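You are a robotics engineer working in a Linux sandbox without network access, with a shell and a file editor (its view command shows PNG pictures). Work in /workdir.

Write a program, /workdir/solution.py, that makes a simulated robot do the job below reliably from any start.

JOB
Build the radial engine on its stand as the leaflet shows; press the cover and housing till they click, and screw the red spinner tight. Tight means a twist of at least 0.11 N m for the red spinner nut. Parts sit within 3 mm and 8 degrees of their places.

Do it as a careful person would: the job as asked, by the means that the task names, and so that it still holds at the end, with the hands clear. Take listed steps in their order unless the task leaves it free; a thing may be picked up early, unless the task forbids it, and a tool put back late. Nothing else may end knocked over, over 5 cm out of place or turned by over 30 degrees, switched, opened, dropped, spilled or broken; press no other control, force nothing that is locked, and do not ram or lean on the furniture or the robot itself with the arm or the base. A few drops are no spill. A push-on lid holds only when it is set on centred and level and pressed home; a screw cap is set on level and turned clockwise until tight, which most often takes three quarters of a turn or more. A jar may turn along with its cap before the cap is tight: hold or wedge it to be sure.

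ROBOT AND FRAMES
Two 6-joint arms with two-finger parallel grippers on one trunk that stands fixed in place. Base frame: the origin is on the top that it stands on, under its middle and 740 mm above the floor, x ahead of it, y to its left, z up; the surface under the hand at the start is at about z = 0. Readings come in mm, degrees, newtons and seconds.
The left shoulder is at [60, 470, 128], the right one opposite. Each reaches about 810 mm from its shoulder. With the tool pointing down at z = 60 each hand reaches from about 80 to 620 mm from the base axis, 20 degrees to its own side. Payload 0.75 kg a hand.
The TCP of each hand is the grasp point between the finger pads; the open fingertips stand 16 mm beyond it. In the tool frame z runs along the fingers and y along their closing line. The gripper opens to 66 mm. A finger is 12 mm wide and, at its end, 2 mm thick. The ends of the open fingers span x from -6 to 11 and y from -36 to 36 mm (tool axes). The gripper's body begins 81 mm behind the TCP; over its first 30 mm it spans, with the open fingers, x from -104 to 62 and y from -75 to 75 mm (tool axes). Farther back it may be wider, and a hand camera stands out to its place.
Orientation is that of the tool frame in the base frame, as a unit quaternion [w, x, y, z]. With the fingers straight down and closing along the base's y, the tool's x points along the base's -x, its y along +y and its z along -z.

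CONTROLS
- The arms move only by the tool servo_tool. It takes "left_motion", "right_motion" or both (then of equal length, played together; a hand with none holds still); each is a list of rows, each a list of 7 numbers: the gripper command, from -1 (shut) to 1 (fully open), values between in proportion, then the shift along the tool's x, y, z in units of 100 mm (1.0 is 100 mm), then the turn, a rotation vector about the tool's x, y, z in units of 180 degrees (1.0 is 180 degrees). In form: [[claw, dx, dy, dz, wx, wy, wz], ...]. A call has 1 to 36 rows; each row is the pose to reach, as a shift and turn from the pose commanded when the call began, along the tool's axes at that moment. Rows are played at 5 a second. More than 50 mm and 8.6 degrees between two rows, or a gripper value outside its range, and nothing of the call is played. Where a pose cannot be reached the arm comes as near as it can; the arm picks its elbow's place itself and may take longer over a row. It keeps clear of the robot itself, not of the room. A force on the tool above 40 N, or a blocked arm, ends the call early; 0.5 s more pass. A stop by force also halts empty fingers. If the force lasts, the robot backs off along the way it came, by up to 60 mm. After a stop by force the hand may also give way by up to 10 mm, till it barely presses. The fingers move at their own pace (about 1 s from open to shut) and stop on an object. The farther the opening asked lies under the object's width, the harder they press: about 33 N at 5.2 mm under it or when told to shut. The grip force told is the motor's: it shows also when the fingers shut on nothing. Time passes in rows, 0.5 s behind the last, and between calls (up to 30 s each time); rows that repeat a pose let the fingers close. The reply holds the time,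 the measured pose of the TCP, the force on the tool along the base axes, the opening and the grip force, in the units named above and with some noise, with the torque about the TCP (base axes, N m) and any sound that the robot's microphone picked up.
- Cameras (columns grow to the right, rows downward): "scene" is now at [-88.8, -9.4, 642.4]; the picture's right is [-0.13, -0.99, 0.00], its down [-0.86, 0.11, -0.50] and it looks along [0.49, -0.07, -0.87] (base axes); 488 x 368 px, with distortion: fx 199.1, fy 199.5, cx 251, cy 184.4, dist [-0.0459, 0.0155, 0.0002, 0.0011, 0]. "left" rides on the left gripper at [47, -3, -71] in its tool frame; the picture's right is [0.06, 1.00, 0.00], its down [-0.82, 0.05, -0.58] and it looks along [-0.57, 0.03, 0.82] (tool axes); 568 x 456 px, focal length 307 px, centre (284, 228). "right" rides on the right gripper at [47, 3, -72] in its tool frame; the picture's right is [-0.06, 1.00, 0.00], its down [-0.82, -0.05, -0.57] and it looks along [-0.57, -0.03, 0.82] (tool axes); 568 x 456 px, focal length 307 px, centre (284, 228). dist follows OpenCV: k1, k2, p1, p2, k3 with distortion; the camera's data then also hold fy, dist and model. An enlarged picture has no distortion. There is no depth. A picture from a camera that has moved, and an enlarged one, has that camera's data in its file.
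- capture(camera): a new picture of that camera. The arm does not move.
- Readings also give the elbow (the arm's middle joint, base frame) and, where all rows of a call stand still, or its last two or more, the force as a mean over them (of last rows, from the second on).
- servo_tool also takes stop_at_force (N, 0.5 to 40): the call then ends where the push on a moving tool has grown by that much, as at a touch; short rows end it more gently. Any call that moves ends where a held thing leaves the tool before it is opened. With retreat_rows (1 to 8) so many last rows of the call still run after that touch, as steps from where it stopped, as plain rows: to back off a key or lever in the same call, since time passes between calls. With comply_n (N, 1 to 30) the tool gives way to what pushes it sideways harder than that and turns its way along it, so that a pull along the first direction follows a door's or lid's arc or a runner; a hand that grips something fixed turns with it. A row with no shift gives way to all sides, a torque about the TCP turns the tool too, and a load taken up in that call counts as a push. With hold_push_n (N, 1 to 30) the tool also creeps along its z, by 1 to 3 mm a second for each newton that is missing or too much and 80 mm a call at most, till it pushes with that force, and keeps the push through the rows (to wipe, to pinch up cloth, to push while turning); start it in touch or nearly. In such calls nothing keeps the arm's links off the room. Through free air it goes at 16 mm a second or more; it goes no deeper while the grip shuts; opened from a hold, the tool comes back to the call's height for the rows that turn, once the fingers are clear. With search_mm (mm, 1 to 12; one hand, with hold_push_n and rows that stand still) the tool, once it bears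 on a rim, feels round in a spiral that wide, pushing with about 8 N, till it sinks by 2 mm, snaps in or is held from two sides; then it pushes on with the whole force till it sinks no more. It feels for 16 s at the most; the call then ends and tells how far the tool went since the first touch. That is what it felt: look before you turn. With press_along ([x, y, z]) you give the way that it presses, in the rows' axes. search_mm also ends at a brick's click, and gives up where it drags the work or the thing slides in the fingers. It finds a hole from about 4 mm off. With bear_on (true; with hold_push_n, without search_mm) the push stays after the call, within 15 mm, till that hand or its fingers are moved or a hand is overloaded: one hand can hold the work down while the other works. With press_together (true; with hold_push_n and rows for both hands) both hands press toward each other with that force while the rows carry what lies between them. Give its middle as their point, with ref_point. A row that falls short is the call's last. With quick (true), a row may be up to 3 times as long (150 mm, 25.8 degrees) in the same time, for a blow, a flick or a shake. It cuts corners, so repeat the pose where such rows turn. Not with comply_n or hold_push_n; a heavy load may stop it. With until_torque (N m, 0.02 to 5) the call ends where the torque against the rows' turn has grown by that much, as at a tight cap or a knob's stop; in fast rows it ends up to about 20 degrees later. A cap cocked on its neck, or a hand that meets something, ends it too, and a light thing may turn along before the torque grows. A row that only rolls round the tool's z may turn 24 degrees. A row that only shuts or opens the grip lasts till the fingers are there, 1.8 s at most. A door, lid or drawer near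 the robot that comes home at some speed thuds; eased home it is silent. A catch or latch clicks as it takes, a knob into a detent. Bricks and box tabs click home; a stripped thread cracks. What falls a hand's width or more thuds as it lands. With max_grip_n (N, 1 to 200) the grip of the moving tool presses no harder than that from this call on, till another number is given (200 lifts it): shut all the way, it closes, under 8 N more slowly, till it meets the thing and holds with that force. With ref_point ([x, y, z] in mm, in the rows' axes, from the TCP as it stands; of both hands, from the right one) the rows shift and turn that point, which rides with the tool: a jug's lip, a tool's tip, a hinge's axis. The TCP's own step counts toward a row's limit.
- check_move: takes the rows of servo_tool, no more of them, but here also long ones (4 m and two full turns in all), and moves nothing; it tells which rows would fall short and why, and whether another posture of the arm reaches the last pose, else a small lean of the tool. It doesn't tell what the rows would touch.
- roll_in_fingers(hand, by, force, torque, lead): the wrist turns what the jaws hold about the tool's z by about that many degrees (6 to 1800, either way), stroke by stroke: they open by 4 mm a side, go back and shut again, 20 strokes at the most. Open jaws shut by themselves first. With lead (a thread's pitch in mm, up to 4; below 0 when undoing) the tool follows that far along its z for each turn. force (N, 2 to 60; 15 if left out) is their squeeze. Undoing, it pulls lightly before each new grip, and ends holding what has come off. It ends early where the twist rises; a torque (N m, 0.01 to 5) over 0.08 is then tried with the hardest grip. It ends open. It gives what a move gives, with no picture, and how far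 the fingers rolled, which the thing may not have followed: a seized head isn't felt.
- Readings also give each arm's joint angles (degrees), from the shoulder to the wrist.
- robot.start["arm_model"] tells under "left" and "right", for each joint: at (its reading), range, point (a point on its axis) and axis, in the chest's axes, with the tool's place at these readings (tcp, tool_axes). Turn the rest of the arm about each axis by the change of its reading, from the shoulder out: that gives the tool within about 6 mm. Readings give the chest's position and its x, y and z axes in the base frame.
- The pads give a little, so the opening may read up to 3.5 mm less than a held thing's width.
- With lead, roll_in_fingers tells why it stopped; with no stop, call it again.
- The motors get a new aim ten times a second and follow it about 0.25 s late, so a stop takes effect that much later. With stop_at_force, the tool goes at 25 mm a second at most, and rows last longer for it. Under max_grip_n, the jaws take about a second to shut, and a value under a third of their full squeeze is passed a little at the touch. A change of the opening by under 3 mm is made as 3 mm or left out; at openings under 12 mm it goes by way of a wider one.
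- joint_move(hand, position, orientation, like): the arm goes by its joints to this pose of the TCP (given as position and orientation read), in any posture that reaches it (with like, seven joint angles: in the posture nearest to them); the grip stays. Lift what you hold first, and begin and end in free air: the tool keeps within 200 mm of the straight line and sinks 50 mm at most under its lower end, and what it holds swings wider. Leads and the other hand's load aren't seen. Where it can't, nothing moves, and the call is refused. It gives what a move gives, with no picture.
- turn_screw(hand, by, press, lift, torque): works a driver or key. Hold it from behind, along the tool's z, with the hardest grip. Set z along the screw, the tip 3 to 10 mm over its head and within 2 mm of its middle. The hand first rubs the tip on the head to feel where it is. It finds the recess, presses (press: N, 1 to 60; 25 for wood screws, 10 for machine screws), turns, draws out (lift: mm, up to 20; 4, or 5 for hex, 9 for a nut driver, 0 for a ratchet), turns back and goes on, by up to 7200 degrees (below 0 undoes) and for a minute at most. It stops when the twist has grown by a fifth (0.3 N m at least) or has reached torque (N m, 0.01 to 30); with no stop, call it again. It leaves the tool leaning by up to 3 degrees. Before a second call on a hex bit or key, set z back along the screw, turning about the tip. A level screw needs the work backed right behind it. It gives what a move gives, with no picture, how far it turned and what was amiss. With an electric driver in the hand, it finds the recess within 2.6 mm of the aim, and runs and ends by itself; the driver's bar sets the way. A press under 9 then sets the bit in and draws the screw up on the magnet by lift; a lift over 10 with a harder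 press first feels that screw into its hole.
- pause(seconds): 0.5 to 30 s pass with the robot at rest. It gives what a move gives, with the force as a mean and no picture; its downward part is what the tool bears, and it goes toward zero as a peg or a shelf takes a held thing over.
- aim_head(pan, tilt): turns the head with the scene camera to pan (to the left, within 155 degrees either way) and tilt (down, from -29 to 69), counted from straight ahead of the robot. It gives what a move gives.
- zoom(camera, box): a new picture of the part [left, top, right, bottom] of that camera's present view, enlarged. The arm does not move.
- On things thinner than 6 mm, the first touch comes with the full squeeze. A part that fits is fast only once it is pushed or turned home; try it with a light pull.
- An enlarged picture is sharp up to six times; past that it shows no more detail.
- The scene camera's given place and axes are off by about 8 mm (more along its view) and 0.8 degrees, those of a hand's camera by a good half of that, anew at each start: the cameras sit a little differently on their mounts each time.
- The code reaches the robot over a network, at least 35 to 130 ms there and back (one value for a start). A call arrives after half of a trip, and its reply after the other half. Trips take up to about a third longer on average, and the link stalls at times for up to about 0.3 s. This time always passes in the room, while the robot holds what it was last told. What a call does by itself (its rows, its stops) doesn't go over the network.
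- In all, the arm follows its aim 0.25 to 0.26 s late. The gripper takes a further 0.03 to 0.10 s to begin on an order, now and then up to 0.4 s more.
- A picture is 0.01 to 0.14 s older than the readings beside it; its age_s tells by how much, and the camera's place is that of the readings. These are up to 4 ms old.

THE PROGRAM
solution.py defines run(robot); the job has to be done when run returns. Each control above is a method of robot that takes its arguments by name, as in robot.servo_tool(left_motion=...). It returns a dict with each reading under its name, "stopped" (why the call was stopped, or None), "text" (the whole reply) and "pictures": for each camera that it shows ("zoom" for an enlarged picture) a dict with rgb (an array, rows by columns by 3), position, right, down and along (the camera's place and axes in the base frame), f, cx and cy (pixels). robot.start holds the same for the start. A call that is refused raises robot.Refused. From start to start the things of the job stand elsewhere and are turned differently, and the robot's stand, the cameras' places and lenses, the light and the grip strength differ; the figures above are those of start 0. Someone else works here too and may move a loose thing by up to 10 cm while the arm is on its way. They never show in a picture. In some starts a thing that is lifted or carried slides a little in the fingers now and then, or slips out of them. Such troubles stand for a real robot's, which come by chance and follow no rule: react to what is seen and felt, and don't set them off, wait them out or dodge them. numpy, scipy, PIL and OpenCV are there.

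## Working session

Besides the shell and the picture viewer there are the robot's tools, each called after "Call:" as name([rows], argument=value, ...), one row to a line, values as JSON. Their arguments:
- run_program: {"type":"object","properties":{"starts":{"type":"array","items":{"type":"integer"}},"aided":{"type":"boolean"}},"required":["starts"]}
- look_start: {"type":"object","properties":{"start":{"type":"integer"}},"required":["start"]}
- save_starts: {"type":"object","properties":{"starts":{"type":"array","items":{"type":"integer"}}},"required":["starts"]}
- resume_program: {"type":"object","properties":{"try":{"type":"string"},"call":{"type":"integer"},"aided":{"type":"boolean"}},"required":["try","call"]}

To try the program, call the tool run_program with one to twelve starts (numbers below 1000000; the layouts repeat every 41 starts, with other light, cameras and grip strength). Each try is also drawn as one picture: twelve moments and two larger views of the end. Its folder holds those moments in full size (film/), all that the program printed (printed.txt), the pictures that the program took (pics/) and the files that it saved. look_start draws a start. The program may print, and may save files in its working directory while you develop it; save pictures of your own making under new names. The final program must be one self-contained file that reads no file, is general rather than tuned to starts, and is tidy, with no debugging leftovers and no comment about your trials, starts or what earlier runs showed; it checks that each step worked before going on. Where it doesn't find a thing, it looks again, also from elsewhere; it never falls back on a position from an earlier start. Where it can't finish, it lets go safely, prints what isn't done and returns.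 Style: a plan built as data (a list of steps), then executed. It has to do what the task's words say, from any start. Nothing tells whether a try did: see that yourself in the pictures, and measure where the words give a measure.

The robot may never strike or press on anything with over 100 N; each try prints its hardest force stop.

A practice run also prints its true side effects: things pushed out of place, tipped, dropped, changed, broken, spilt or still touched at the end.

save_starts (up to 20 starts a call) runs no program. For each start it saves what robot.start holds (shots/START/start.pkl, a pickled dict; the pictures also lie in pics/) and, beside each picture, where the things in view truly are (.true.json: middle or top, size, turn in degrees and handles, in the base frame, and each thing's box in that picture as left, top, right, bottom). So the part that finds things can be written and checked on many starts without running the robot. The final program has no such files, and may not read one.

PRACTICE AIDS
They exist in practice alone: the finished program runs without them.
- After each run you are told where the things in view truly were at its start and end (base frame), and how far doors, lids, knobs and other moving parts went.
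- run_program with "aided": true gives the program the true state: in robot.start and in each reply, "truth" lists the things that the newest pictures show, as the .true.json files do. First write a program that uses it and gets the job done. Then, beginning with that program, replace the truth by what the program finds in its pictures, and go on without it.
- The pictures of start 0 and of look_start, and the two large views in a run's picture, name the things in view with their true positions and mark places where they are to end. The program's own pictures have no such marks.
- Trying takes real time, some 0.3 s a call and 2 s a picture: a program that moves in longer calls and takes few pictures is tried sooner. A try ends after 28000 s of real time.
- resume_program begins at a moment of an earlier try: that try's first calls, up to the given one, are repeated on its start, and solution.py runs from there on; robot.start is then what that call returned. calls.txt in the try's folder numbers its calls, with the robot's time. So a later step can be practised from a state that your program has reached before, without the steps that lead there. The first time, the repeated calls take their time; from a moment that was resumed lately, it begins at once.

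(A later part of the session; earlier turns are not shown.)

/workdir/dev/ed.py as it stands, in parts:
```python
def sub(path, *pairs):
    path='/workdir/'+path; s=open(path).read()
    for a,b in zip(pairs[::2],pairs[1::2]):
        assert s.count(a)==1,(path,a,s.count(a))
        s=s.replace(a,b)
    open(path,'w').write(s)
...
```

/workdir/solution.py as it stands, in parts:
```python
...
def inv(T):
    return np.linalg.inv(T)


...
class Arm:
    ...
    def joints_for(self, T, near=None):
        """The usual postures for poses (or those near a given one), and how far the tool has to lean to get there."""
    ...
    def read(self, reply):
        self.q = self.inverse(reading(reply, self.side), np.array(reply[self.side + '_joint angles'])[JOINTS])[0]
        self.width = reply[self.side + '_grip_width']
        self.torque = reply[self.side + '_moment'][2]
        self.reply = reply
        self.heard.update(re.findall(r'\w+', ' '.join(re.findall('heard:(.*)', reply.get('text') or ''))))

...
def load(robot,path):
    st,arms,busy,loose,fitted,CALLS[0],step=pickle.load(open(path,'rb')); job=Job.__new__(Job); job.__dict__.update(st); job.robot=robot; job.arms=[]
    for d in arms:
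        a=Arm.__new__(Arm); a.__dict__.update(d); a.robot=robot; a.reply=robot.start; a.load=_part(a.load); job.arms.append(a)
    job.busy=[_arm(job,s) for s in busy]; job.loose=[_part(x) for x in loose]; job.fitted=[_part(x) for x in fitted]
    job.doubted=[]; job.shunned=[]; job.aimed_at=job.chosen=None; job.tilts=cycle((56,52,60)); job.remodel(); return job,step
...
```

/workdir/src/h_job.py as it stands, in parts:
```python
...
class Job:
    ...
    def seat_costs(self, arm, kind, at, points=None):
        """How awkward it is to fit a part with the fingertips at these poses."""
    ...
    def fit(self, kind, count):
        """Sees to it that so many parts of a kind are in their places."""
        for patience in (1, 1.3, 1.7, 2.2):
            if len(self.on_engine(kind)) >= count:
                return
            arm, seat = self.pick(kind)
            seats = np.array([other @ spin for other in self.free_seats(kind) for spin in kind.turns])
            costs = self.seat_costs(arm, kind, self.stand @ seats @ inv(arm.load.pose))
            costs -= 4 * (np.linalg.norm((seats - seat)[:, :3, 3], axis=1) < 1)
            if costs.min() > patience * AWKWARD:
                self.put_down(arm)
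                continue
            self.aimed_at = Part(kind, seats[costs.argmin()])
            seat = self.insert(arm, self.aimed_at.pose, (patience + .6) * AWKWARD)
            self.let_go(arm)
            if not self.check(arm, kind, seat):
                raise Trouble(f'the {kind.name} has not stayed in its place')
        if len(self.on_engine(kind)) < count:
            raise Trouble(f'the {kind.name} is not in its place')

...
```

Call:
run_program(starts=[474,475,476,477,478,479,480,481], aided=true)

```text
start 474: the program ran to its end; ended at 1201 s after 894 calls; force stops 0; side effects: none; picture: runs/077_start474/film.png
truly, at the start (base frame, mm): finned cylinder middle [357.0, 457.0, 16.0], turned -82.0 degrees; finned cylinder middle [490.0, 269.0, 18.0], turned -33.0 degrees; finned cylinder middle [470.0, 200.0, 18.0], turned 152.0 degrees; finned cylinder middle [332.0, 353.0, 18.0], turned 59.0 degrees; finned cylinder middle [531.0, 445.0, 16.0], turned -102.0 degrees; finned cylinder middle [359.0, 132.0, 18.0], turned -5.0 degrees; finned cylinder middle [182.0, 205.0, 16.0], turned 180.0 degrees; planet gear middle [502.0, -61.0, 12.0], turned -77.0 degrees; planet gear middle [463.0, -412.0, 12.0], turned -111.0 degrees; planet gear middle [368.0, -260.0, 12.0], turned 106.0 degrees; planet gear middle [416.0, -407.0, 12.0], turned 52.0 degrees; wooden propeller middle [215.0, -268.0, 12.0], turned 145.0 degrees; crankcase cover middle [448.0, -156.0, 18.0], turned 79.0 degrees; blue gear housing middle [516.0, -333.0, 37.0], turned -161.0 degrees; red spinner nut middle [235.0, 390.0, 21.0], turned 87.0 degrees; engine stand middle [372.0, 15.0, 40.0], turned -90.0 degrees
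truly, at the end (base frame, mm): finned cylinder middle [316.0, -11.0, 58.0], turned -155.0 degrees; finned cylinder middle [410.0, -33.0, 58.0], turned -52.0 degrees; finned cylinder middle [410.0, 64.0, 58.0], turned 51.0 degrees; finned cylinder middle [358.0, 76.0, 58.0], turned 103.0 degrees; finned cylinder middle [358.0, -45.0, 58.0], turned -103.0 degrees; finned cylinder middle [433.0, 16.0, 58.0], turned 0.0 degrees; finned cylinder middle [316.0, 43.0, 58.0], turned 154.0 degrees; planet gear middle [392.0, 16.0, 85.0], turned -3.0 degrees; planet gear middle [372.0, -5.0, 85.0], turned 19.0 degrees; planet gear middle [350.0, 15.0, 85.0], turned 167.0 degrees; planet gear middle [371.0, 37.0, 85.0], turned 21.0 degrees; wooden propeller middle [215.0, -268.0, 12.0], turned 145.0 degrees; crankcase cover middle [371.0, 16.0, 80.0], turned -178.0 degrees; blue gear housing middle [371.0, 16.0, 110.0], turned -69.0 degrees; red spinner nut middle [235.0, 390.0, 21.0], turned 87.0 degrees; engine stand middle [374.0, 16.0, 40.0], turned -90.0 degrees
[398] DROP gear 27 of 48 [ 466. -161.   91.]
[428] DROP gear 3 of 10 [ 396. -144.   94.]
[494] DROP gear 5 of 14 [ 462. -217.   92.]
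[512] lies [465.0, -317.0, 14.0] tilt 90
[526] DROP gear 3 of 42 [ 501. -151.   84.]
[544] lies [465.0, -317.0, 14.0] tilt 90
[663] DROP gear 7 of 11 [418.   1. 114.]
[681] lies [448.0, -72.0, 14.0] tilt 90
[719] DROP gear 2 of 25 [251.  88.  95.]
[785] DROP housing 22 of 46 [ 492. -153.   94.]
[815] DROP housing 2 of 8 [455. -90. 112.]
[894] end t 1200.6 real 1945

start 475: the program ran to its end; ended at 1470 s after 1053 calls; force stops 0; side effects: none; picture: runs/077_start475/film.png
truly, at the start (base frame, mm): finned cylinder middle [349.0, 441.0, 18.0], turned 24.0 degrees; finned cylinder middle [520.0, 262.0, 17.0], turned 169.0 degrees; finned cylinder middle [452.0, 167.0, 18.0], turned 157.0 degrees; finned cylinder middle [426.0, 460.0, 16.0], turned -91.0 degrees; finned cylinder middle [421.0, 316.0, 18.0], turned -64.0 degrees; finned cylinder middle [341.0, 157.0, 18.0], turned 103.0 degrees; finned cylinder middle [218.0, 414.0, 18.0], turned -175.0 degrees; planet gear middle [498.0, 52.0, 12.0], turned -38.0 degrees; planet gear middle [360.0, -334.0, 12.0], turned -30.0 degrees; wooden propeller middle [173.0, -73.0, 9.0], turned -47.0 degrees; crankcase cover middle [429.0, -182.0, 18.0], turned 171.0 degrees; blue gear housing middle [445.0, -320.0, 37.0], turned -90.0 degrees; red spinner nut middle [240.0, 343.0, 21.0], turned -178.0 degrees; engine stand middle [372.0, 15.0, 40.0], turned -90.0 degrees; cream work board middle [355.0, 15.0, 3.0], turned -90.0 degrees; radial engine leaflet middle [630.0, 15.0, 133.0], turned -90.0 degrees
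truly, at the end (base frame, mm): finned cylinder middle [358.0, 75.0, 58.0], turned 103.0 degrees; finned cylinder middle [410.0, 64.0, 58.0], turned 51.0 degrees; finned cylinder middle [315.0, -11.0, 58.0], turned -155.0 degrees; finned cylinder middle [358.0, -46.0, 58.0], turned -103.0 degrees; finned cylinder middle [409.0, -34.0, 58.0], turned -52.0 degrees; finned cylinder middle [315.0, 42.0, 58.0], turned 154.0 degrees; finned cylinder middle [433.0, 15.0, 58.0], turned -1.0 degrees; planet gear middle [393.0, 15.0, 85.0], turned 108.0 degrees; planet gear middle [350.0, 15.0, 85.0], turned -51.0 degrees; planet gear middle [370.0, 37.0, 85.0], turned 172.0 degrees; planet gear middle [372.0, -7.0, 85.0], turned -125.0 degrees; wooden propeller middle [173.0, -73.0, 9.0], turned -47.0 degrees; crankcase cover middle [371.0, 15.0, 80.0], turned -88.0 degrees; blue gear housing middle [496.0, -105.0, 27.0], turned 165.0 degrees; red spinner nut middle [240.0, 343.0, 21.0], turned -178.0 degrees; grass pack middle [241.0, -655.0, 12.0], turned -91.0 degrees
[382] DROP gear 22 of 45 [ 457. -185.   90.]
[400] lies [525.0, -179.0, 10.0] tilt 152
[412] DROP gear 4 of 47 [ 499. -347.   91.]
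[430] lies [525.0, -179.0, 10.0] tilt 152
[430] lies [499.0, -360.0, 14.0] tilt 90
[571] DROP gear 5 of 15 [291.  50. 117.]
[633] DROP gear 3 of 15 [462.  39.  96.]
[663] DROP gear 9 of 19 [432.  33. 108.]
[737] DROP housing 11 of 12 [369.   6. 102.]
[755] lies [496.0, -105.0, 27.0] tilt 128
[791] Trouble: no loose housing is in sight.
[843] Trouble: no loose housing is in sight.
[895] Trouble: no loose housing is in sight.
[947] Trouble: no loose housing is in sight.
[999] Trouble: no loose housing is in sight.
[1053] Not done: set the housing on; press the housing till it clicks; put th
[1053] end t 1469.5 real 2101

start 476: the program ran to its end; ended at 1107 s after 777 calls; force stops 0; side effects: none; picture: runs/077_start476/film.png
truly, at the start (base frame, mm): finned cylinder middle [441.0, 454.0, 16.0], turned 59.0 degrees; finned cylinder middle [360.0, 245.0, 18.0], turned 118.0 degrees; finned cylinder middle [438.0, 150.0, 18.0], turned 3.0 degrees; finned cylinder middle [425.0, 328.0, 18.0], turned 114.0 degrees; finned cylinder middle [321.0, 439.0, 18.0], turned 2.0 degrees; finned cylinder middle [323.0, 147.0, 18.0], turned -71.0 degrees; finned cylinder middle [232.0, 136.0, 18.0], turned -125.0 degrees; planet gear middle [332.0, -101.0, 12.0], turned 5.0 degrees; planet gear middle [348.0, -428.0, 7.0], turned -77.0 degrees; planet gear middle [330.0, -369.0, 12.0], turned -143.0 degrees; planet gear middle [416.0, -406.0, 12.0], turned -22.0 degrees; wooden propeller middle [215.0, -284.0, 12.0], turned -15.0 degrees; crankcase cover middle [446.0, -145.0, 18.0], turned -73.0 degrees; blue gear housing middle [498.0, -332.0, 37.0], turned 55.0 degrees; red spinner nut middle [191.0, 222.0, 21.0], turned -48.0 degrees; engine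 stand middle [372.0, 15.0, 40.0], turned -90.0 degrees
truly, at the end (base frame, mm): finned cylinder middle [358.0, -45.0, 58.0], turned -102.0 degrees; finned cylinder middle [315.0, -12.0, 58.0], turned -154.0 degrees; finned cylinder middle [357.0, 76.0, 58.0], turned 103.0 degrees; finned cylinder middle [433.0, 16.0, 58.0], turned -1.0 degrees; finned cylinder middle [315.0, 42.0, 58.0], turned 154.0 degrees; finned cylinder middle [409.0, 64.0, 58.0], turned 51.0 degrees; finned cylinder middle [410.0, -33.0, 58.0], turned -51.0 degrees; planet gear middle [370.0, 37.0, 85.0], turned 66.0 degrees; planet gear middle [350.0, 35.0, 88.0], turned 142.0 degrees; planet gear middle [372.0, -6.0, 85.0], turned -120.0 degrees; planet gear middle [349.0, 15.0, 85.0], turned -32.0 degrees; wooden propeller middle [215.0, -284.0, 12.0], turned -15.0 degrees; crankcase cover middle [371.0, 15.0, 80.0], turned 92.0 degrees; blue gear housing middle [498.0, -332.0, 37.0], turned 55.0 degrees; red spinner nut middle [191.0, 222.0, 21.0], turned -48.0 degrees; grass pack middle [241.0, -655.0, 12.0], turned -91.0 degrees
[484] DROP gear 7 of 21 [ 434. -277.   89.]
[502] lies [405.0, -350.0, 14.0] tilt 90
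[541] DROP gear 19 of 25 [363.  27. 114.]
[559] lies [350.0, 35.0, 88.0] tilt 150
[595] Trouble: no loose gear is in sight.
[639] Trouble: the gear is not where it was.
[693] Trouble: no loose gear is in sight.
[737] Trouble: the gear is not where it was.
[777] Not done: fit gear 4; set the housing on; press the housing till it cl
[777] end t 1106.8 real 1588

start 477: the program ran to its end; ended at 1245 s after 930 calls; force stops 0; side effects: none; picture: runs/077_start477/film.png
truly, at the start (base frame, mm): finned cylinder middle [414.0, 354.0, 18.0], turned 99.0 degrees; finned cylinder middle [493.0, 351.0, 18.0], turned -71.0 degrees; finned cylinder middle [448.0, 182.0, 18.0], turned -11.0 degrees; finned cylinder middle [510.0, 430.0, 18.0], turned -39.0 degrees; finned cylinder middle [345.0, 437.0, 17.0], turned 85.0 degrees; finned cylinder middle [330.0, 209.0, 18.0], turned -88.0 degrees; finned cylinder middle [220.0, 223.0, 18.0], turned 104.0 degrees; planet gear middle [373.0, -121.0, 12.0], turned -160.0 degrees; planet gear middle [359.0, -376.0, 12.0], turned 91.0 degrees; planet gear middle [358.0, -421.0, 10.0], turned 101.0 degrees; planet gear middle [355.0, -308.0, 12.0], turned -102.0 degrees; wooden propeller middle [169.0, -94.0, 8.0], turned 78.0 degrees; crankcase cover middle [458.0, -194.0, 18.0], turned 114.0 degrees; blue gear housing middle [428.0, -390.0, 37.0], turned 13.0 degrees; red spinner nut middle [278.0, 345.0, 21.0], turned -68.0 degrees; engine stand middle [372.0, 15.0, 40.0], turned -90.0 degrees
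truly, at the end (base frame, mm): finned cylinder middle [433.0, 16.0, 58.0], turned 0.0 degrees; finned cylinder middle [410.0, 64.0, 58.0], turned 51.0 degrees; finned cylinder middle [357.0, -45.0, 58.0], turned -103.0 degrees; finned cylinder middle [357.0, 76.0, 58.0], turned 103.0 degrees; finned cylinder middle [410.0, -33.0, 58.0], turned -51.0 degrees; finned cylinder middle [315.0, -11.0, 58.0], turned -155.0 degrees; finned cylinder middle [315.0, 42.0, 58.0], turned 154.0 degrees; planet gear middle [371.0, 37.0, 85.0], turned -163.0 degrees; planet gear middle [350.0, 15.0, 85.0], turned 20.0 degrees; planet gear middle [392.0, 15.0, 85.0], turned 0.0 degrees; planet gear middle [371.0, -6.0, 85.0], turned -96.0 degrees; wooden propeller middle [169.0, -94.0, 8.0], turned 78.0 degrees; crankcase cover middle [371.0, 15.0, 80.0], turned -90.0 degrees; blue gear housing middle [463.0, -75.0, 27.0], turned 74.0 degrees; red spinner nut middle [278.0, 345.0, 21.0], turned -68.0 degrees; grass pack middle [241.0, -655.0, 12.0], turned -91.0 degrees
[441] DROP gear 1 of 7 [383. -87. 116.]
[459] lies [358.0, -421.0, 10.0] tilt 24
[508] DROP gear 4 of 20 [ 418. -345.   91.]
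[526] lies [384.0, -303.0, 14.0] tilt 90
[568] DROP gear 9 of 26 [309.  61. 117.]
[634] DROP housing 25 of 51 [ 470. -185.   91.]
[666] DROP housing 24 of 39 [436. -55. 119.]
[684] lies [463.0, -75.0, 27.0] tilt 127
[720] Trouble: no loose housing is in sight.
[772] Trouble: no loose housing is in sight.
[824] Trouble: no loose housing is in sight.
[876] Trouble: no loose housing is in sight.
[930] Not done: set the housing on; press the housing till it clicks; put th
[930] end t 1245.2 real 1843

start 478: the program ran to its end; ended at 1460 s after 1026 calls; force stops 0; side effects: none; picture: runs/077_start478/film.png
truly, at the start (base frame, mm): finned cylinder middle [364.0, 451.0, 17.0], turned -109.0 degrees; finned cylinder middle [373.0, 373.0, 18.0], turned 176.0 degrees; finned cylinder middle [435.0, 179.0, 18.0], turned -121.0 degrees; finned cylinder middle [517.0, 442.0, 17.0], turned 118.0 degrees; finned cylinder middle [506.0, 324.0, 17.0], turned 174.0 degrees; finned cylinder middle [323.0, 216.0, 18.0], turned 124.0 degrees; finned cylinder middle [206.0, 299.0, 18.0], turned 37.0 degrees; planet gear middle [318.0, -131.0, 12.0], turned -49.0 degrees; planet gear middle [353.0, -381.0, 12.0], turned 54.0 degrees; planet gear middle [457.0, -422.0, 9.0], turned 120.0 degrees; planet gear middle [315.0, -384.0, 12.0], turned -69.0 degrees; wooden propeller middle [184.0, -276.0, 12.0], turned 177.0 degrees; crankcase cover middle [450.0, -175.0, 18.0], turned 152.0 degrees; blue gear housing middle [502.0, -306.0, 37.0], turned -42.0 degrees; red spinner nut middle [218.0, 135.0, 21.0], turned 171.0 degrees; engine stand middle [372.0, 15.0, 40.0], turned -90.0 degrees
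truly, at the end (base frame, mm): finned cylinder middle [410.0, -33.0, 58.0], turned -51.0 degrees; finned cylinder middle [357.0, 76.0, 58.0], turned 103.0 degrees; finned cylinder middle [315.0, 42.0, 58.0], turned 154.0 degrees; finned cylinder middle [433.0, 15.0, 58.0], turned -1.0 degrees; finned cylinder middle [410.0, 63.0, 58.0], turned 51.0 degrees; finned cylinder middle [315.0, -12.0, 58.0], turned -155.0 degrees; finned cylinder middle [356.0, -45.0, 58.0], turned -105.0 degrees; planet gear middle [350.0, 15.0, 85.0], turned -29.0 degrees; planet gear middle [371.0, -6.0, 85.0], turned 59.0 degrees; planet gear middle [371.0, 36.0, 85.0], turned -15.0 degrees; planet gear middle [393.0, 15.0, 85.0], turned -103.0 degrees; wooden propeller middle [184.0, -276.0, 12.0], turned 177.0 degrees; crankcase cover middle [371.0, 15.0, 80.0], turned -90.0 degrees; blue gear housing middle [522.0, -184.0, 24.0], turned -89.0 degrees; red spinner nut middle [218.0, 135.0, 21.0], turned 171.0 degrees; grass pack middle [241.0, -655.0, 12.0], turned -91.0 degrees
[190] Trouble: the cylinder has turned in the fingers.
[260] Trouble: the cylinder is not where it was.
[536] DROP gear 21 of 29 [403. -52. 113.]
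[554] lies [457.0, -422.0, 9.0] tilt 21
[568] DROP gear 5 of 6 [380.  35. 105.]
[586] lies [457.0, -422.0, 9.0] tilt 21
[586] lies [315.0, -186.0, 14.0] tilt 90
[665] DROP gear 1 of 13 [264.  86. 100.]
[731] DROP housing 9 of 12 [393.   2. 115.]
[762] DROP housing 23 of 43 [422. -29. 119.]
[780] lies [522.0, -184.0, 24.0] tilt 133
[816] Trouble: no loose housing is in sight.
[868] Trouble: no loose housing is in sight.
[920] Trouble: no loose housing is in sight.
[972] Trouble: no loose housing is in sight.
[1026] Not done: set the housing on; press the housing till it clicks; put th
[1026] end t 1460.4 real 2019

start 479: the program ran to its end; ended at 884 s after 717 calls; force stops 0; side effects: none; picture: runs/077_start479/film.png
truly, at the start (base frame, mm): finned cylinder middle [432.0, 286.0, 18.0], turned 180.0 degrees; finned cylinder middle [455.0, 458.0, 16.0], turned -95.0 degrees; finned cylinder middle [392.0, 131.0, 18.0], turned 5.0 degrees; finned cylinder middle [344.0, 338.0, 18.0], turned -173.0 degrees; finned cylinder middle [427.0, 340.0, 18.0], turned -152.0 degrees; finned cylinder middle [401.0, 189.0, 18.0], turned 75.0 degrees; finned cylinder middle [294.0, 157.0, 18.0], turned 132.0 degrees; planet gear middle [361.0, -96.0, 12.0], turned 178.0 degrees; planet gear middle [402.0, -267.0, 12.0], turned -175.0 degrees; planet gear middle [533.0, -355.0, 7.0], turned 152.0 degrees; planet gear middle [330.0, -391.0, 12.0], turned 139.0 degrees; wooden propeller middle [112.0, 17.0, 7.0], turned 103.0 degrees; crankcase cover middle [445.0, -190.0, 18.0], turned -90.0 degrees; blue gear housing middle [416.0, -410.0, 37.0], turned -58.0 degrees; red spinner nut middle [179.0, 212.0, 18.0], turned -16.0 degrees; engine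 stand middle [372.0, 15.0, 40.0], turned -90.0 degrees
truly, at the end (base frame, mm): finned cylinder middle [410.0, 64.0, 58.0], turned 51.0 degrees; finned cylinder middle [316.0, 43.0, 58.0], turned 153.0 degrees; finned cylinder middle [433.0, 15.0, 58.0], turned 0.0 degrees; finned cylinder middle [410.0, -33.0, 58.0], turned -52.0 degrees; finned cylinder middle [315.0, -11.0, 58.0], turned -155.0 degrees; finned cylinder middle [358.0, 76.0, 58.0], turned 102.0 degrees; finned cylinder middle [357.0, -45.0, 58.0], turned -103.0 degrees; planet gear middle [350.0, 15.0, 85.0], turned 103.0 degrees; wooden propeller middle [112.0, 17.0, 7.0], turned 103.0 degrees; crankcase cover middle [371.0, 16.0, 80.0], turned 2.0 degrees; blue gear housing middle [371.0, 16.0, 110.0], turned -64.0 degrees; red spinner nut middle [179.0, 212.0, 18.0], turned -16.0 degrees; engine stand middle [374.0, 16.0, 40.0], turned -90.0 degrees; cream work board middle [355.0, 15.0, 3.0], turned -90.0 degrees; radial engine leaflet middle [630.0, 15.0, 133.0], turned -90.0 degrees; red tray middle [300.0, 665.0, 14.0], turned -90.0 degrees
[391] DROP gear 6 of 13 [ 463. -151.   91.]
[421] DROP gear 7 of 39 [ 484. -221.   94.]
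[555] DROP gear 13 of 27 [ 423. -145.   95.]
[621] DROP housing 9 of 47 [ 442. -359.   95.]
[651] DROP housing 11 of 14 [374. -19. 115.]
[717] end t 883.7 real 1565

start 480: the program ran to its end; ended at 1418 s after 1013 calls; force stops 0; side effects: none; picture: runs/077_start480/film.png
truly, at the start (base frame, mm): finned cylinder middle [372.0, 402.0, 18.0], turned 91.0 degrees; finned cylinder middle [433.0, 283.0, 18.0], turned -33.0 degrees; finned cylinder middle [444.0, 182.0, 18.0], turned -139.0 degrees; finned cylinder middle [528.0, 279.0, 16.0], turned -69.0 degrees; finned cylinder middle [365.0, 322.0, 18.0], turned 71.0 degrees; finned cylinder middle [328.0, 191.0, 18.0], turned 172.0 degrees; finned cylinder middle [222.0, 328.0, 18.0], turned 18.0 degrees; planet gear middle [350.0, -165.0, 12.0], turned -90.0 degrees; planet gear middle [524.0, -365.0, 10.0], turned 149.0 degrees; planet gear middle [374.0, -389.0, 12.0], turned 143.0 degrees; planet gear middle [420.0, -404.0, 12.0], turned -155.0 degrees; wooden propeller middle [248.0, -195.0, 12.0], turned 117.0 degrees; crankcase cover middle [445.0, -190.0, 18.0], turned -90.0 degrees; blue gear housing middle [437.0, -301.0, 37.0], turned -6.0 degrees; red spinner nut middle [271.0, 278.0, 21.0], turned -105.0 degrees; address label middle [330.0, -810.0, 75.0], turned -90.0 degrees
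truly, at the end (base frame, mm): finned cylinder middle [410.0, -33.0, 58.0], turned -51.0 degrees; finned cylinder middle [315.0, 42.0, 58.0], turned 154.0 degrees; finned cylinder middle [357.0, 76.0, 58.0], turned 103.0 degrees; finned cylinder middle [433.0, 15.0, 58.0], turned 0.0 degrees; finned cylinder middle [358.0, -45.0, 58.0], turned -102.0 degrees; finned cylinder middle [410.0, 64.0, 58.0], turned 51.0 degrees; finned cylinder middle [315.0, -12.0, 58.0], turned -154.0 degrees; planet gear middle [372.0, -6.0, 85.0], turned 7.0 degrees; planet gear middle [370.0, 37.0, 85.0], turned -177.0 degrees; planet gear middle [350.0, 14.0, 85.0], turned 73.0 degrees; planet gear middle [450.0, -20.0, 14.0], turned 75.0 degrees; wooden propeller middle [248.0, -195.0, 12.0], turned 117.0 degrees; crankcase cover middle [371.0, 15.0, 80.0], turned 2.0 degrees; blue gear housing middle [437.0, -301.0, 37.0], turned -6.0 degrees; red spinner nut middle [271.0, 278.0, 21.0], turned -105.0 degrees; grass pack middle [241.0, -655.0, 12.0], turned -91.0 degrees
[294] Trouble: the cylinder has turned in the fingers.
[458] DROP gear 11 of 14 [391. -23. 115.]
[476] lies [524.0, -365.0, 10.0] tilt 29
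[488] DROP gear 14 of 41 [423. -84. 106.]
[506] lies [524.0, -365.0, 10.0] tilt 29
[564] DROP gear 5 of 14 [ 504. -171.   96.]
[582] lies [559.0, -285.0, 9.0] tilt 90
[630] DROP gear 2 of 37 [248. 104.  96.]
[697] DROP gear 32 of 34 [400.  20. 106.]
[715] lies [450.0, -20.0, 14.0] tilt 90
[751] Trouble: no loose gear is in sight.
[803] Trouble: no loose gear is in sight.
[855] Trouble: no loose gear is in sight.
[907] Trouble: no loose gear is in sight.
[959] Trouble: no loose gear is in sight.
[1013] Not done: fit gear 4; set the housing on; press the housing till it cl
[1013] end t 1417.9 real 1976

start 481: the program ran to its end; ended at 1234 s after 899 calls; force stops 0; side effects: none; picture: runs/077_start481/film.png
truly, at the start (base frame, mm): finned cylinder middle [420.0, 414.0, 18.0], turned -19.0 degrees; finned cylinder middle [505.0, 282.0, 18.0], turned -1.0 degrees; finned cylinder middle [479.0, 204.0, 18.0], turned -42.0 degrees; finned cylinder middle [349.0, 305.0, 18.0], turned 48.0 degrees; finned cylinder middle [511.0, 361.0, 17.0], turned -174.0 degrees; finned cylinder middle [385.0, 156.0, 18.0], turned -151.0 degrees; finned cylinder middle [227.0, 414.0, 18.0], turned 75.0 degrees; planet gear middle [338.0, -150.0, 12.0], turned -31.0 degrees; planet gear middle [379.0, -316.0, 12.0], turned 104.0 degrees; planet gear middle [517.0, -351.0, 12.0], turned -82.0 degrees; planet gear middle [516.0, -274.0, 12.0], turned 1.0 degrees; wooden propeller middle [238.0, -357.0, 12.0], turned 129.0 degrees; crankcase cover middle [458.0, -162.0, 18.0], turned 155.0 degrees; blue gear housing middle [436.0, -412.0, 37.0], turned -177.0 degrees; red spinner nut middle [194.0, -32.0, 21.0], turned 171.0 degrees; engine stand middle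 [372.0, 15.0, 40.0], turned -90.0 degrees
truly, at the end (base frame, mm): finned cylinder middle [315.0, -12.0, 58.0], turned -155.0 degrees; finned cylinder middle [433.0, 15.0, 58.0], turned 0.0 degrees; finned cylinder middle [315.0, 42.0, 58.0], turned 154.0 degrees; finned cylinder middle [409.0, -33.0, 58.0], turned -52.0 degrees; finned cylinder middle [357.0, 75.0, 58.0], turned 103.0 degrees; finned cylinder middle [357.0, -45.0, 58.0], turned -103.0 degrees; finned cylinder middle [409.0, 64.0, 58.0], turned 51.0 degrees; planet gear middle [349.0, 15.0, 85.0], turned -48.0 degrees; planet gear middle [392.0, 16.0, 85.0], turned -19.0 degrees; planet gear middle [371.0, -6.0, 85.0], turned -39.0 degrees; planet gear middle [371.0, 36.0, 85.0], turned -51.0 degrees; wooden propeller middle [238.0, -357.0, 12.0], turned 129.0 degrees; crankcase cover middle [371.0, 15.0, 80.0], turned -89.0 degrees; blue gear housing middle [518.0, -190.0, 27.0], turned 133.0 degrees; red spinner nut middle [194.0, -32.0, 21.0], turned 171.0 degrees; putty pack middle [309.0, -655.0, 14.0], turned -90.0 degrees
[268] Trouble: it found no way there; nothing moved.
[382] DROP gear 27 of 40 [ 402. -104.  110.]
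[400] lies [449.0, -111.0, 14.0] tilt 90
[414] DROP gear 5 of 10 [433. -93. 105.]
[432] lies [449.0, -111.0, 14.0] tilt 90
[432] lies [498.0, -172.0, 14.0] tilt 90
[479] DROP gear 0 of 7 [ 340. -142.   92.]
[497] lies [449.0, -111.0, 14.0] tilt 90
[497] lies [498.0, -172.0, 14.0] tilt 90
[673] DROP housing 14 of 15 [369.   2. 101.]
[691] lies [518.0, -190.0, 27.0] tilt 127
[715] Trouble: the housing is not where it was.
[747] Trouble: the housing is not where it was.
[793] Trouble: the housing is not where it was.
[825] Trouble: the housing is not where it was.
[871] Trouble: the housing is not where it was.
[899] Not done: set the housing on; press the housing till it clicks; put th
[899] end t 1234.4 real 1842
```

```bash
cd /workdir && cp final_070.py solution.py && rm -f m.png && python3 - <<'EOF'
import glob,cv2,numpy as np
def num(p): return int(''.join(c for c in p.split('/')[-1].split('_')[0] if c.isdigit()))
ims=[]
for s in (475,478,476,480):
    p=sorted(glob.glob(f'runs/077_start{s}/pan*.png'))[-1]; im=cv2.imread(p)[100:420,700:1200]; row=[im]
    hs=sorted([p for p in glob.glob(f'runs/077_start{s}/pics/*.png') if 'left' in p or 'right' in p],key=num)[-8:]
    for h in hs[:2]+hs[3:4]: row.append(cv2.resize(cv2.imread(h),(400,320)))
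    ims.append(np.hstack(row))
cv2.imwrite('m.png',np.vstack(ims))
EOF
grep -n "def housing_model" -A10 src/c_models.py; grep -n "def cover_model" -A12 src/c_models.py
```

```text
41:def housing_model():
42-    return lathe([(39.3, 0), (39.3, 15.4), (32, 22.5), (25, 26.4), (19, 28.6), (12.94, 29.65), (12.94, 41.5),
43-                  (3.94, 41.5), (3.94, 60.85), (2.95, 62.4)], 48)
44-
45-
46-def propeller_model():
47-    def section(x, chord):
48-        a, outward = np.arange(12) * np.pi / 6, (x - 12) / 102
49-        flat = np.c_[np.zeros(12), chord * np.cos(a), (2.7 - 1.4 * outward) * np.sin(a)]
50-        return apply(shift(x, 0, 6.9) @ turn('x', 36 - 26 * outward), flat)
51-    chords = {12: 6, 25: 8.4, 40: 10.3, 55: 11.9, 70: 11.2, 85: 10.4, 100: 8, 108: 6, 113.5: 2.4}
27:def cover_model():
28-    """Its pins stand on its x and y axes, square with the socket underneath."""
29-    dish = lathe([(45, 0), (45, 7.2), (40.96, 10.8), (35.45, 10.8), (35.45, 15.56), (32.93, 15.56), (32.93, 10.8)], 48)
30-    sun = prism(teeth(16, 9.63, 11.18, 1.3, .52), 10.8, 24.65).at(turn('z', 7.3))
31-    return dish + sun + lathe([(2.53, 10.8), (2.53, 18.7), (1.43, 20.8)], 14).at(shift(21.5, 0, 0)).around(4)
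32-
33-
34-def gear_model():
35-    rim = teeth(14, 8.08, 9.63, 1.18, .52)
36-    bore = 2.9 * unit(rim)
37-    rings = (bore, 6), (bore, 0), (rim, 0), (rim, 12.95), (bore, 12.95), (bore, 6)
38-    return loft([[(x, y, z) for x, y in corners] for corners, z in rings], caps=False)
39-
```

View /workdir/m.png

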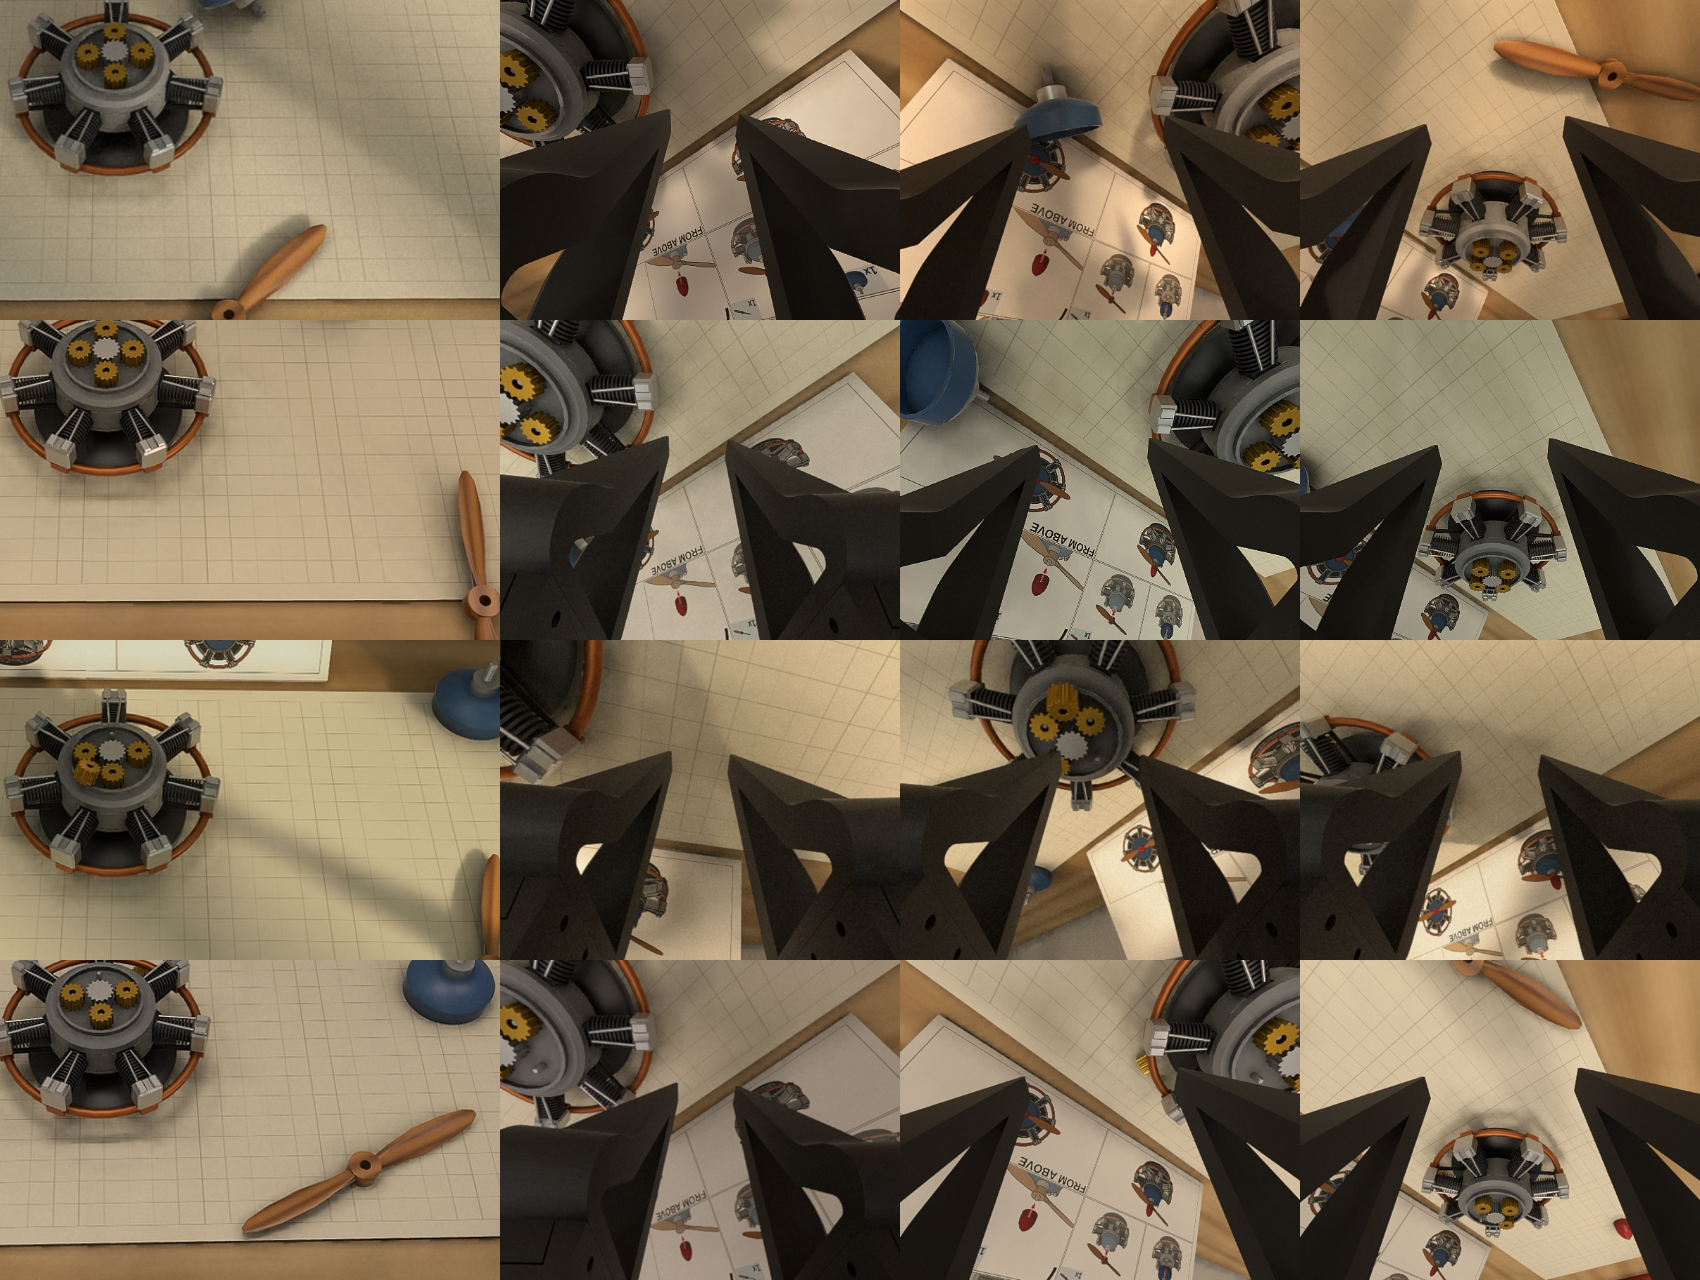

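```bash
cd /workdir && python3 - <<'EOF'
exec(open('/workdir/dev/ed.py').read())
sub('src/h_job.py','''            costs = self.seat_costs(arm, kind, self.stand @ seats @ inv(arm.load.pose))
''','''            at = self.stand @ seats @ inv(arm.load.pose)
            costs = self.seat_costs(arm, kind, at) + np.abs(arm.joints_for(at)[0][:, 5] - arm.q[5]) / 300
''')
EOF
cat src/[a-y]_*.py > solution.py; python3 dev/unused.py solution.py; awk 'length>120' solution.py; wc -l solution.py; diff final_070.py solution.py; cp solution.py final_078.py
```

```text
unused: ['run']
attrs never read: set()
1606 solution.py
638a639,647
>     def reach(self, T):
>         """Steps down to a pose. A step that ends off it, without landing on something, is corrected and repeated."""
>         start, q = self.wish(), self.joints_for(T, self.q)[0]
>         missing = self.glide(q)
>         for _ in range(3):
>             if apart(self.tips(), T) > 3 and self.tips()[2, 3] < T[2, 3] + 4:
>                 self.stroke(start)
>                 missing += .8 * self.glide(q + missing)
> 
1014,1015c1023,1026
<             arm.trim += arm.stroke(arm.joints_for(T, arm.q)[0]) * max(1 / count, .5)
<             arm.trim = np.clip(arm.trim, SAG - 2, SAG + 2)
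---
>             missing = arm.stroke(arm.joints_for(T, arm.q)[0])
>             if arm.tips()[2, 3] > T[2, 3] + 12:
>                 raise Trouble(f'something is in the way of the {arm.side} hand')
>             arm.trim = np.clip(arm.trim + missing * max(1 / count, .5), SAG - 2, SAG + 2)
1104c1115
<                 part.pose = found @ up(kind.height) @ DOWN if kind is GEAR and lean(found) > 90 else found
---
>                 part.pose = found @ up(kind.height) @ DOWN if kind is GEAR and lean(found) > 130 else found
1234a1246,1253
>     def approach(self, T, height):
>         """A pose above a grasp; beside the stand's ring it also lies farther out, across the fingers' closing line."""
>         out, across = (T - self.stand)[:2, 3], unit(T[1::-1, 1] * [1, -1])
>         gap = np.linalg.norm(out) - RING
>         if gap > 18 or T[2, 3] > 35:
>             return up(height) @ T
>         return shift(*across * (across @ unit(out)) * (32 - gap), height) @ T
> 
1246c1265
<             self.travel(arm, up(50) @ grasp)
---
>             self.travel(arm, self.approach(grasp, 50))
1249c1268,1269
<             if way == kept and np.abs(untwist(inv(grasp) @ part.grasps()[way[1]])).max() < 9:
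---
>             change = np.abs(untwist(inv(grasp) @ part.grasps()[kept[1]])).max()
>             if way == kept and change < 9:
1251a1272,1273
>         if change > 25:
>             raise Trouble(f'the {kind.name} does not lie still')
1253c1275
<         self.home_in(arm, up(max(kind.height - kind.hold[2], 12) + 4) @ at)
---
>         self.home_in(arm, self.approach(at, max(kind.height - kind.hold[2], 12) + 4))
1257c1279
<             arm.step(at)
---
>             arm.reach(at)
1383c1405,1406
<             costs = self.seat_costs(arm, kind, self.stand @ seats @ inv(arm.load.pose))
---
>             at = self.stand @ seats @ inv(arm.load.pose)
>             costs = self.seat_costs(arm, kind, at) + np.abs(arm.joints_for(at)[0][:, 5] - arm.q[5]) / 300
```

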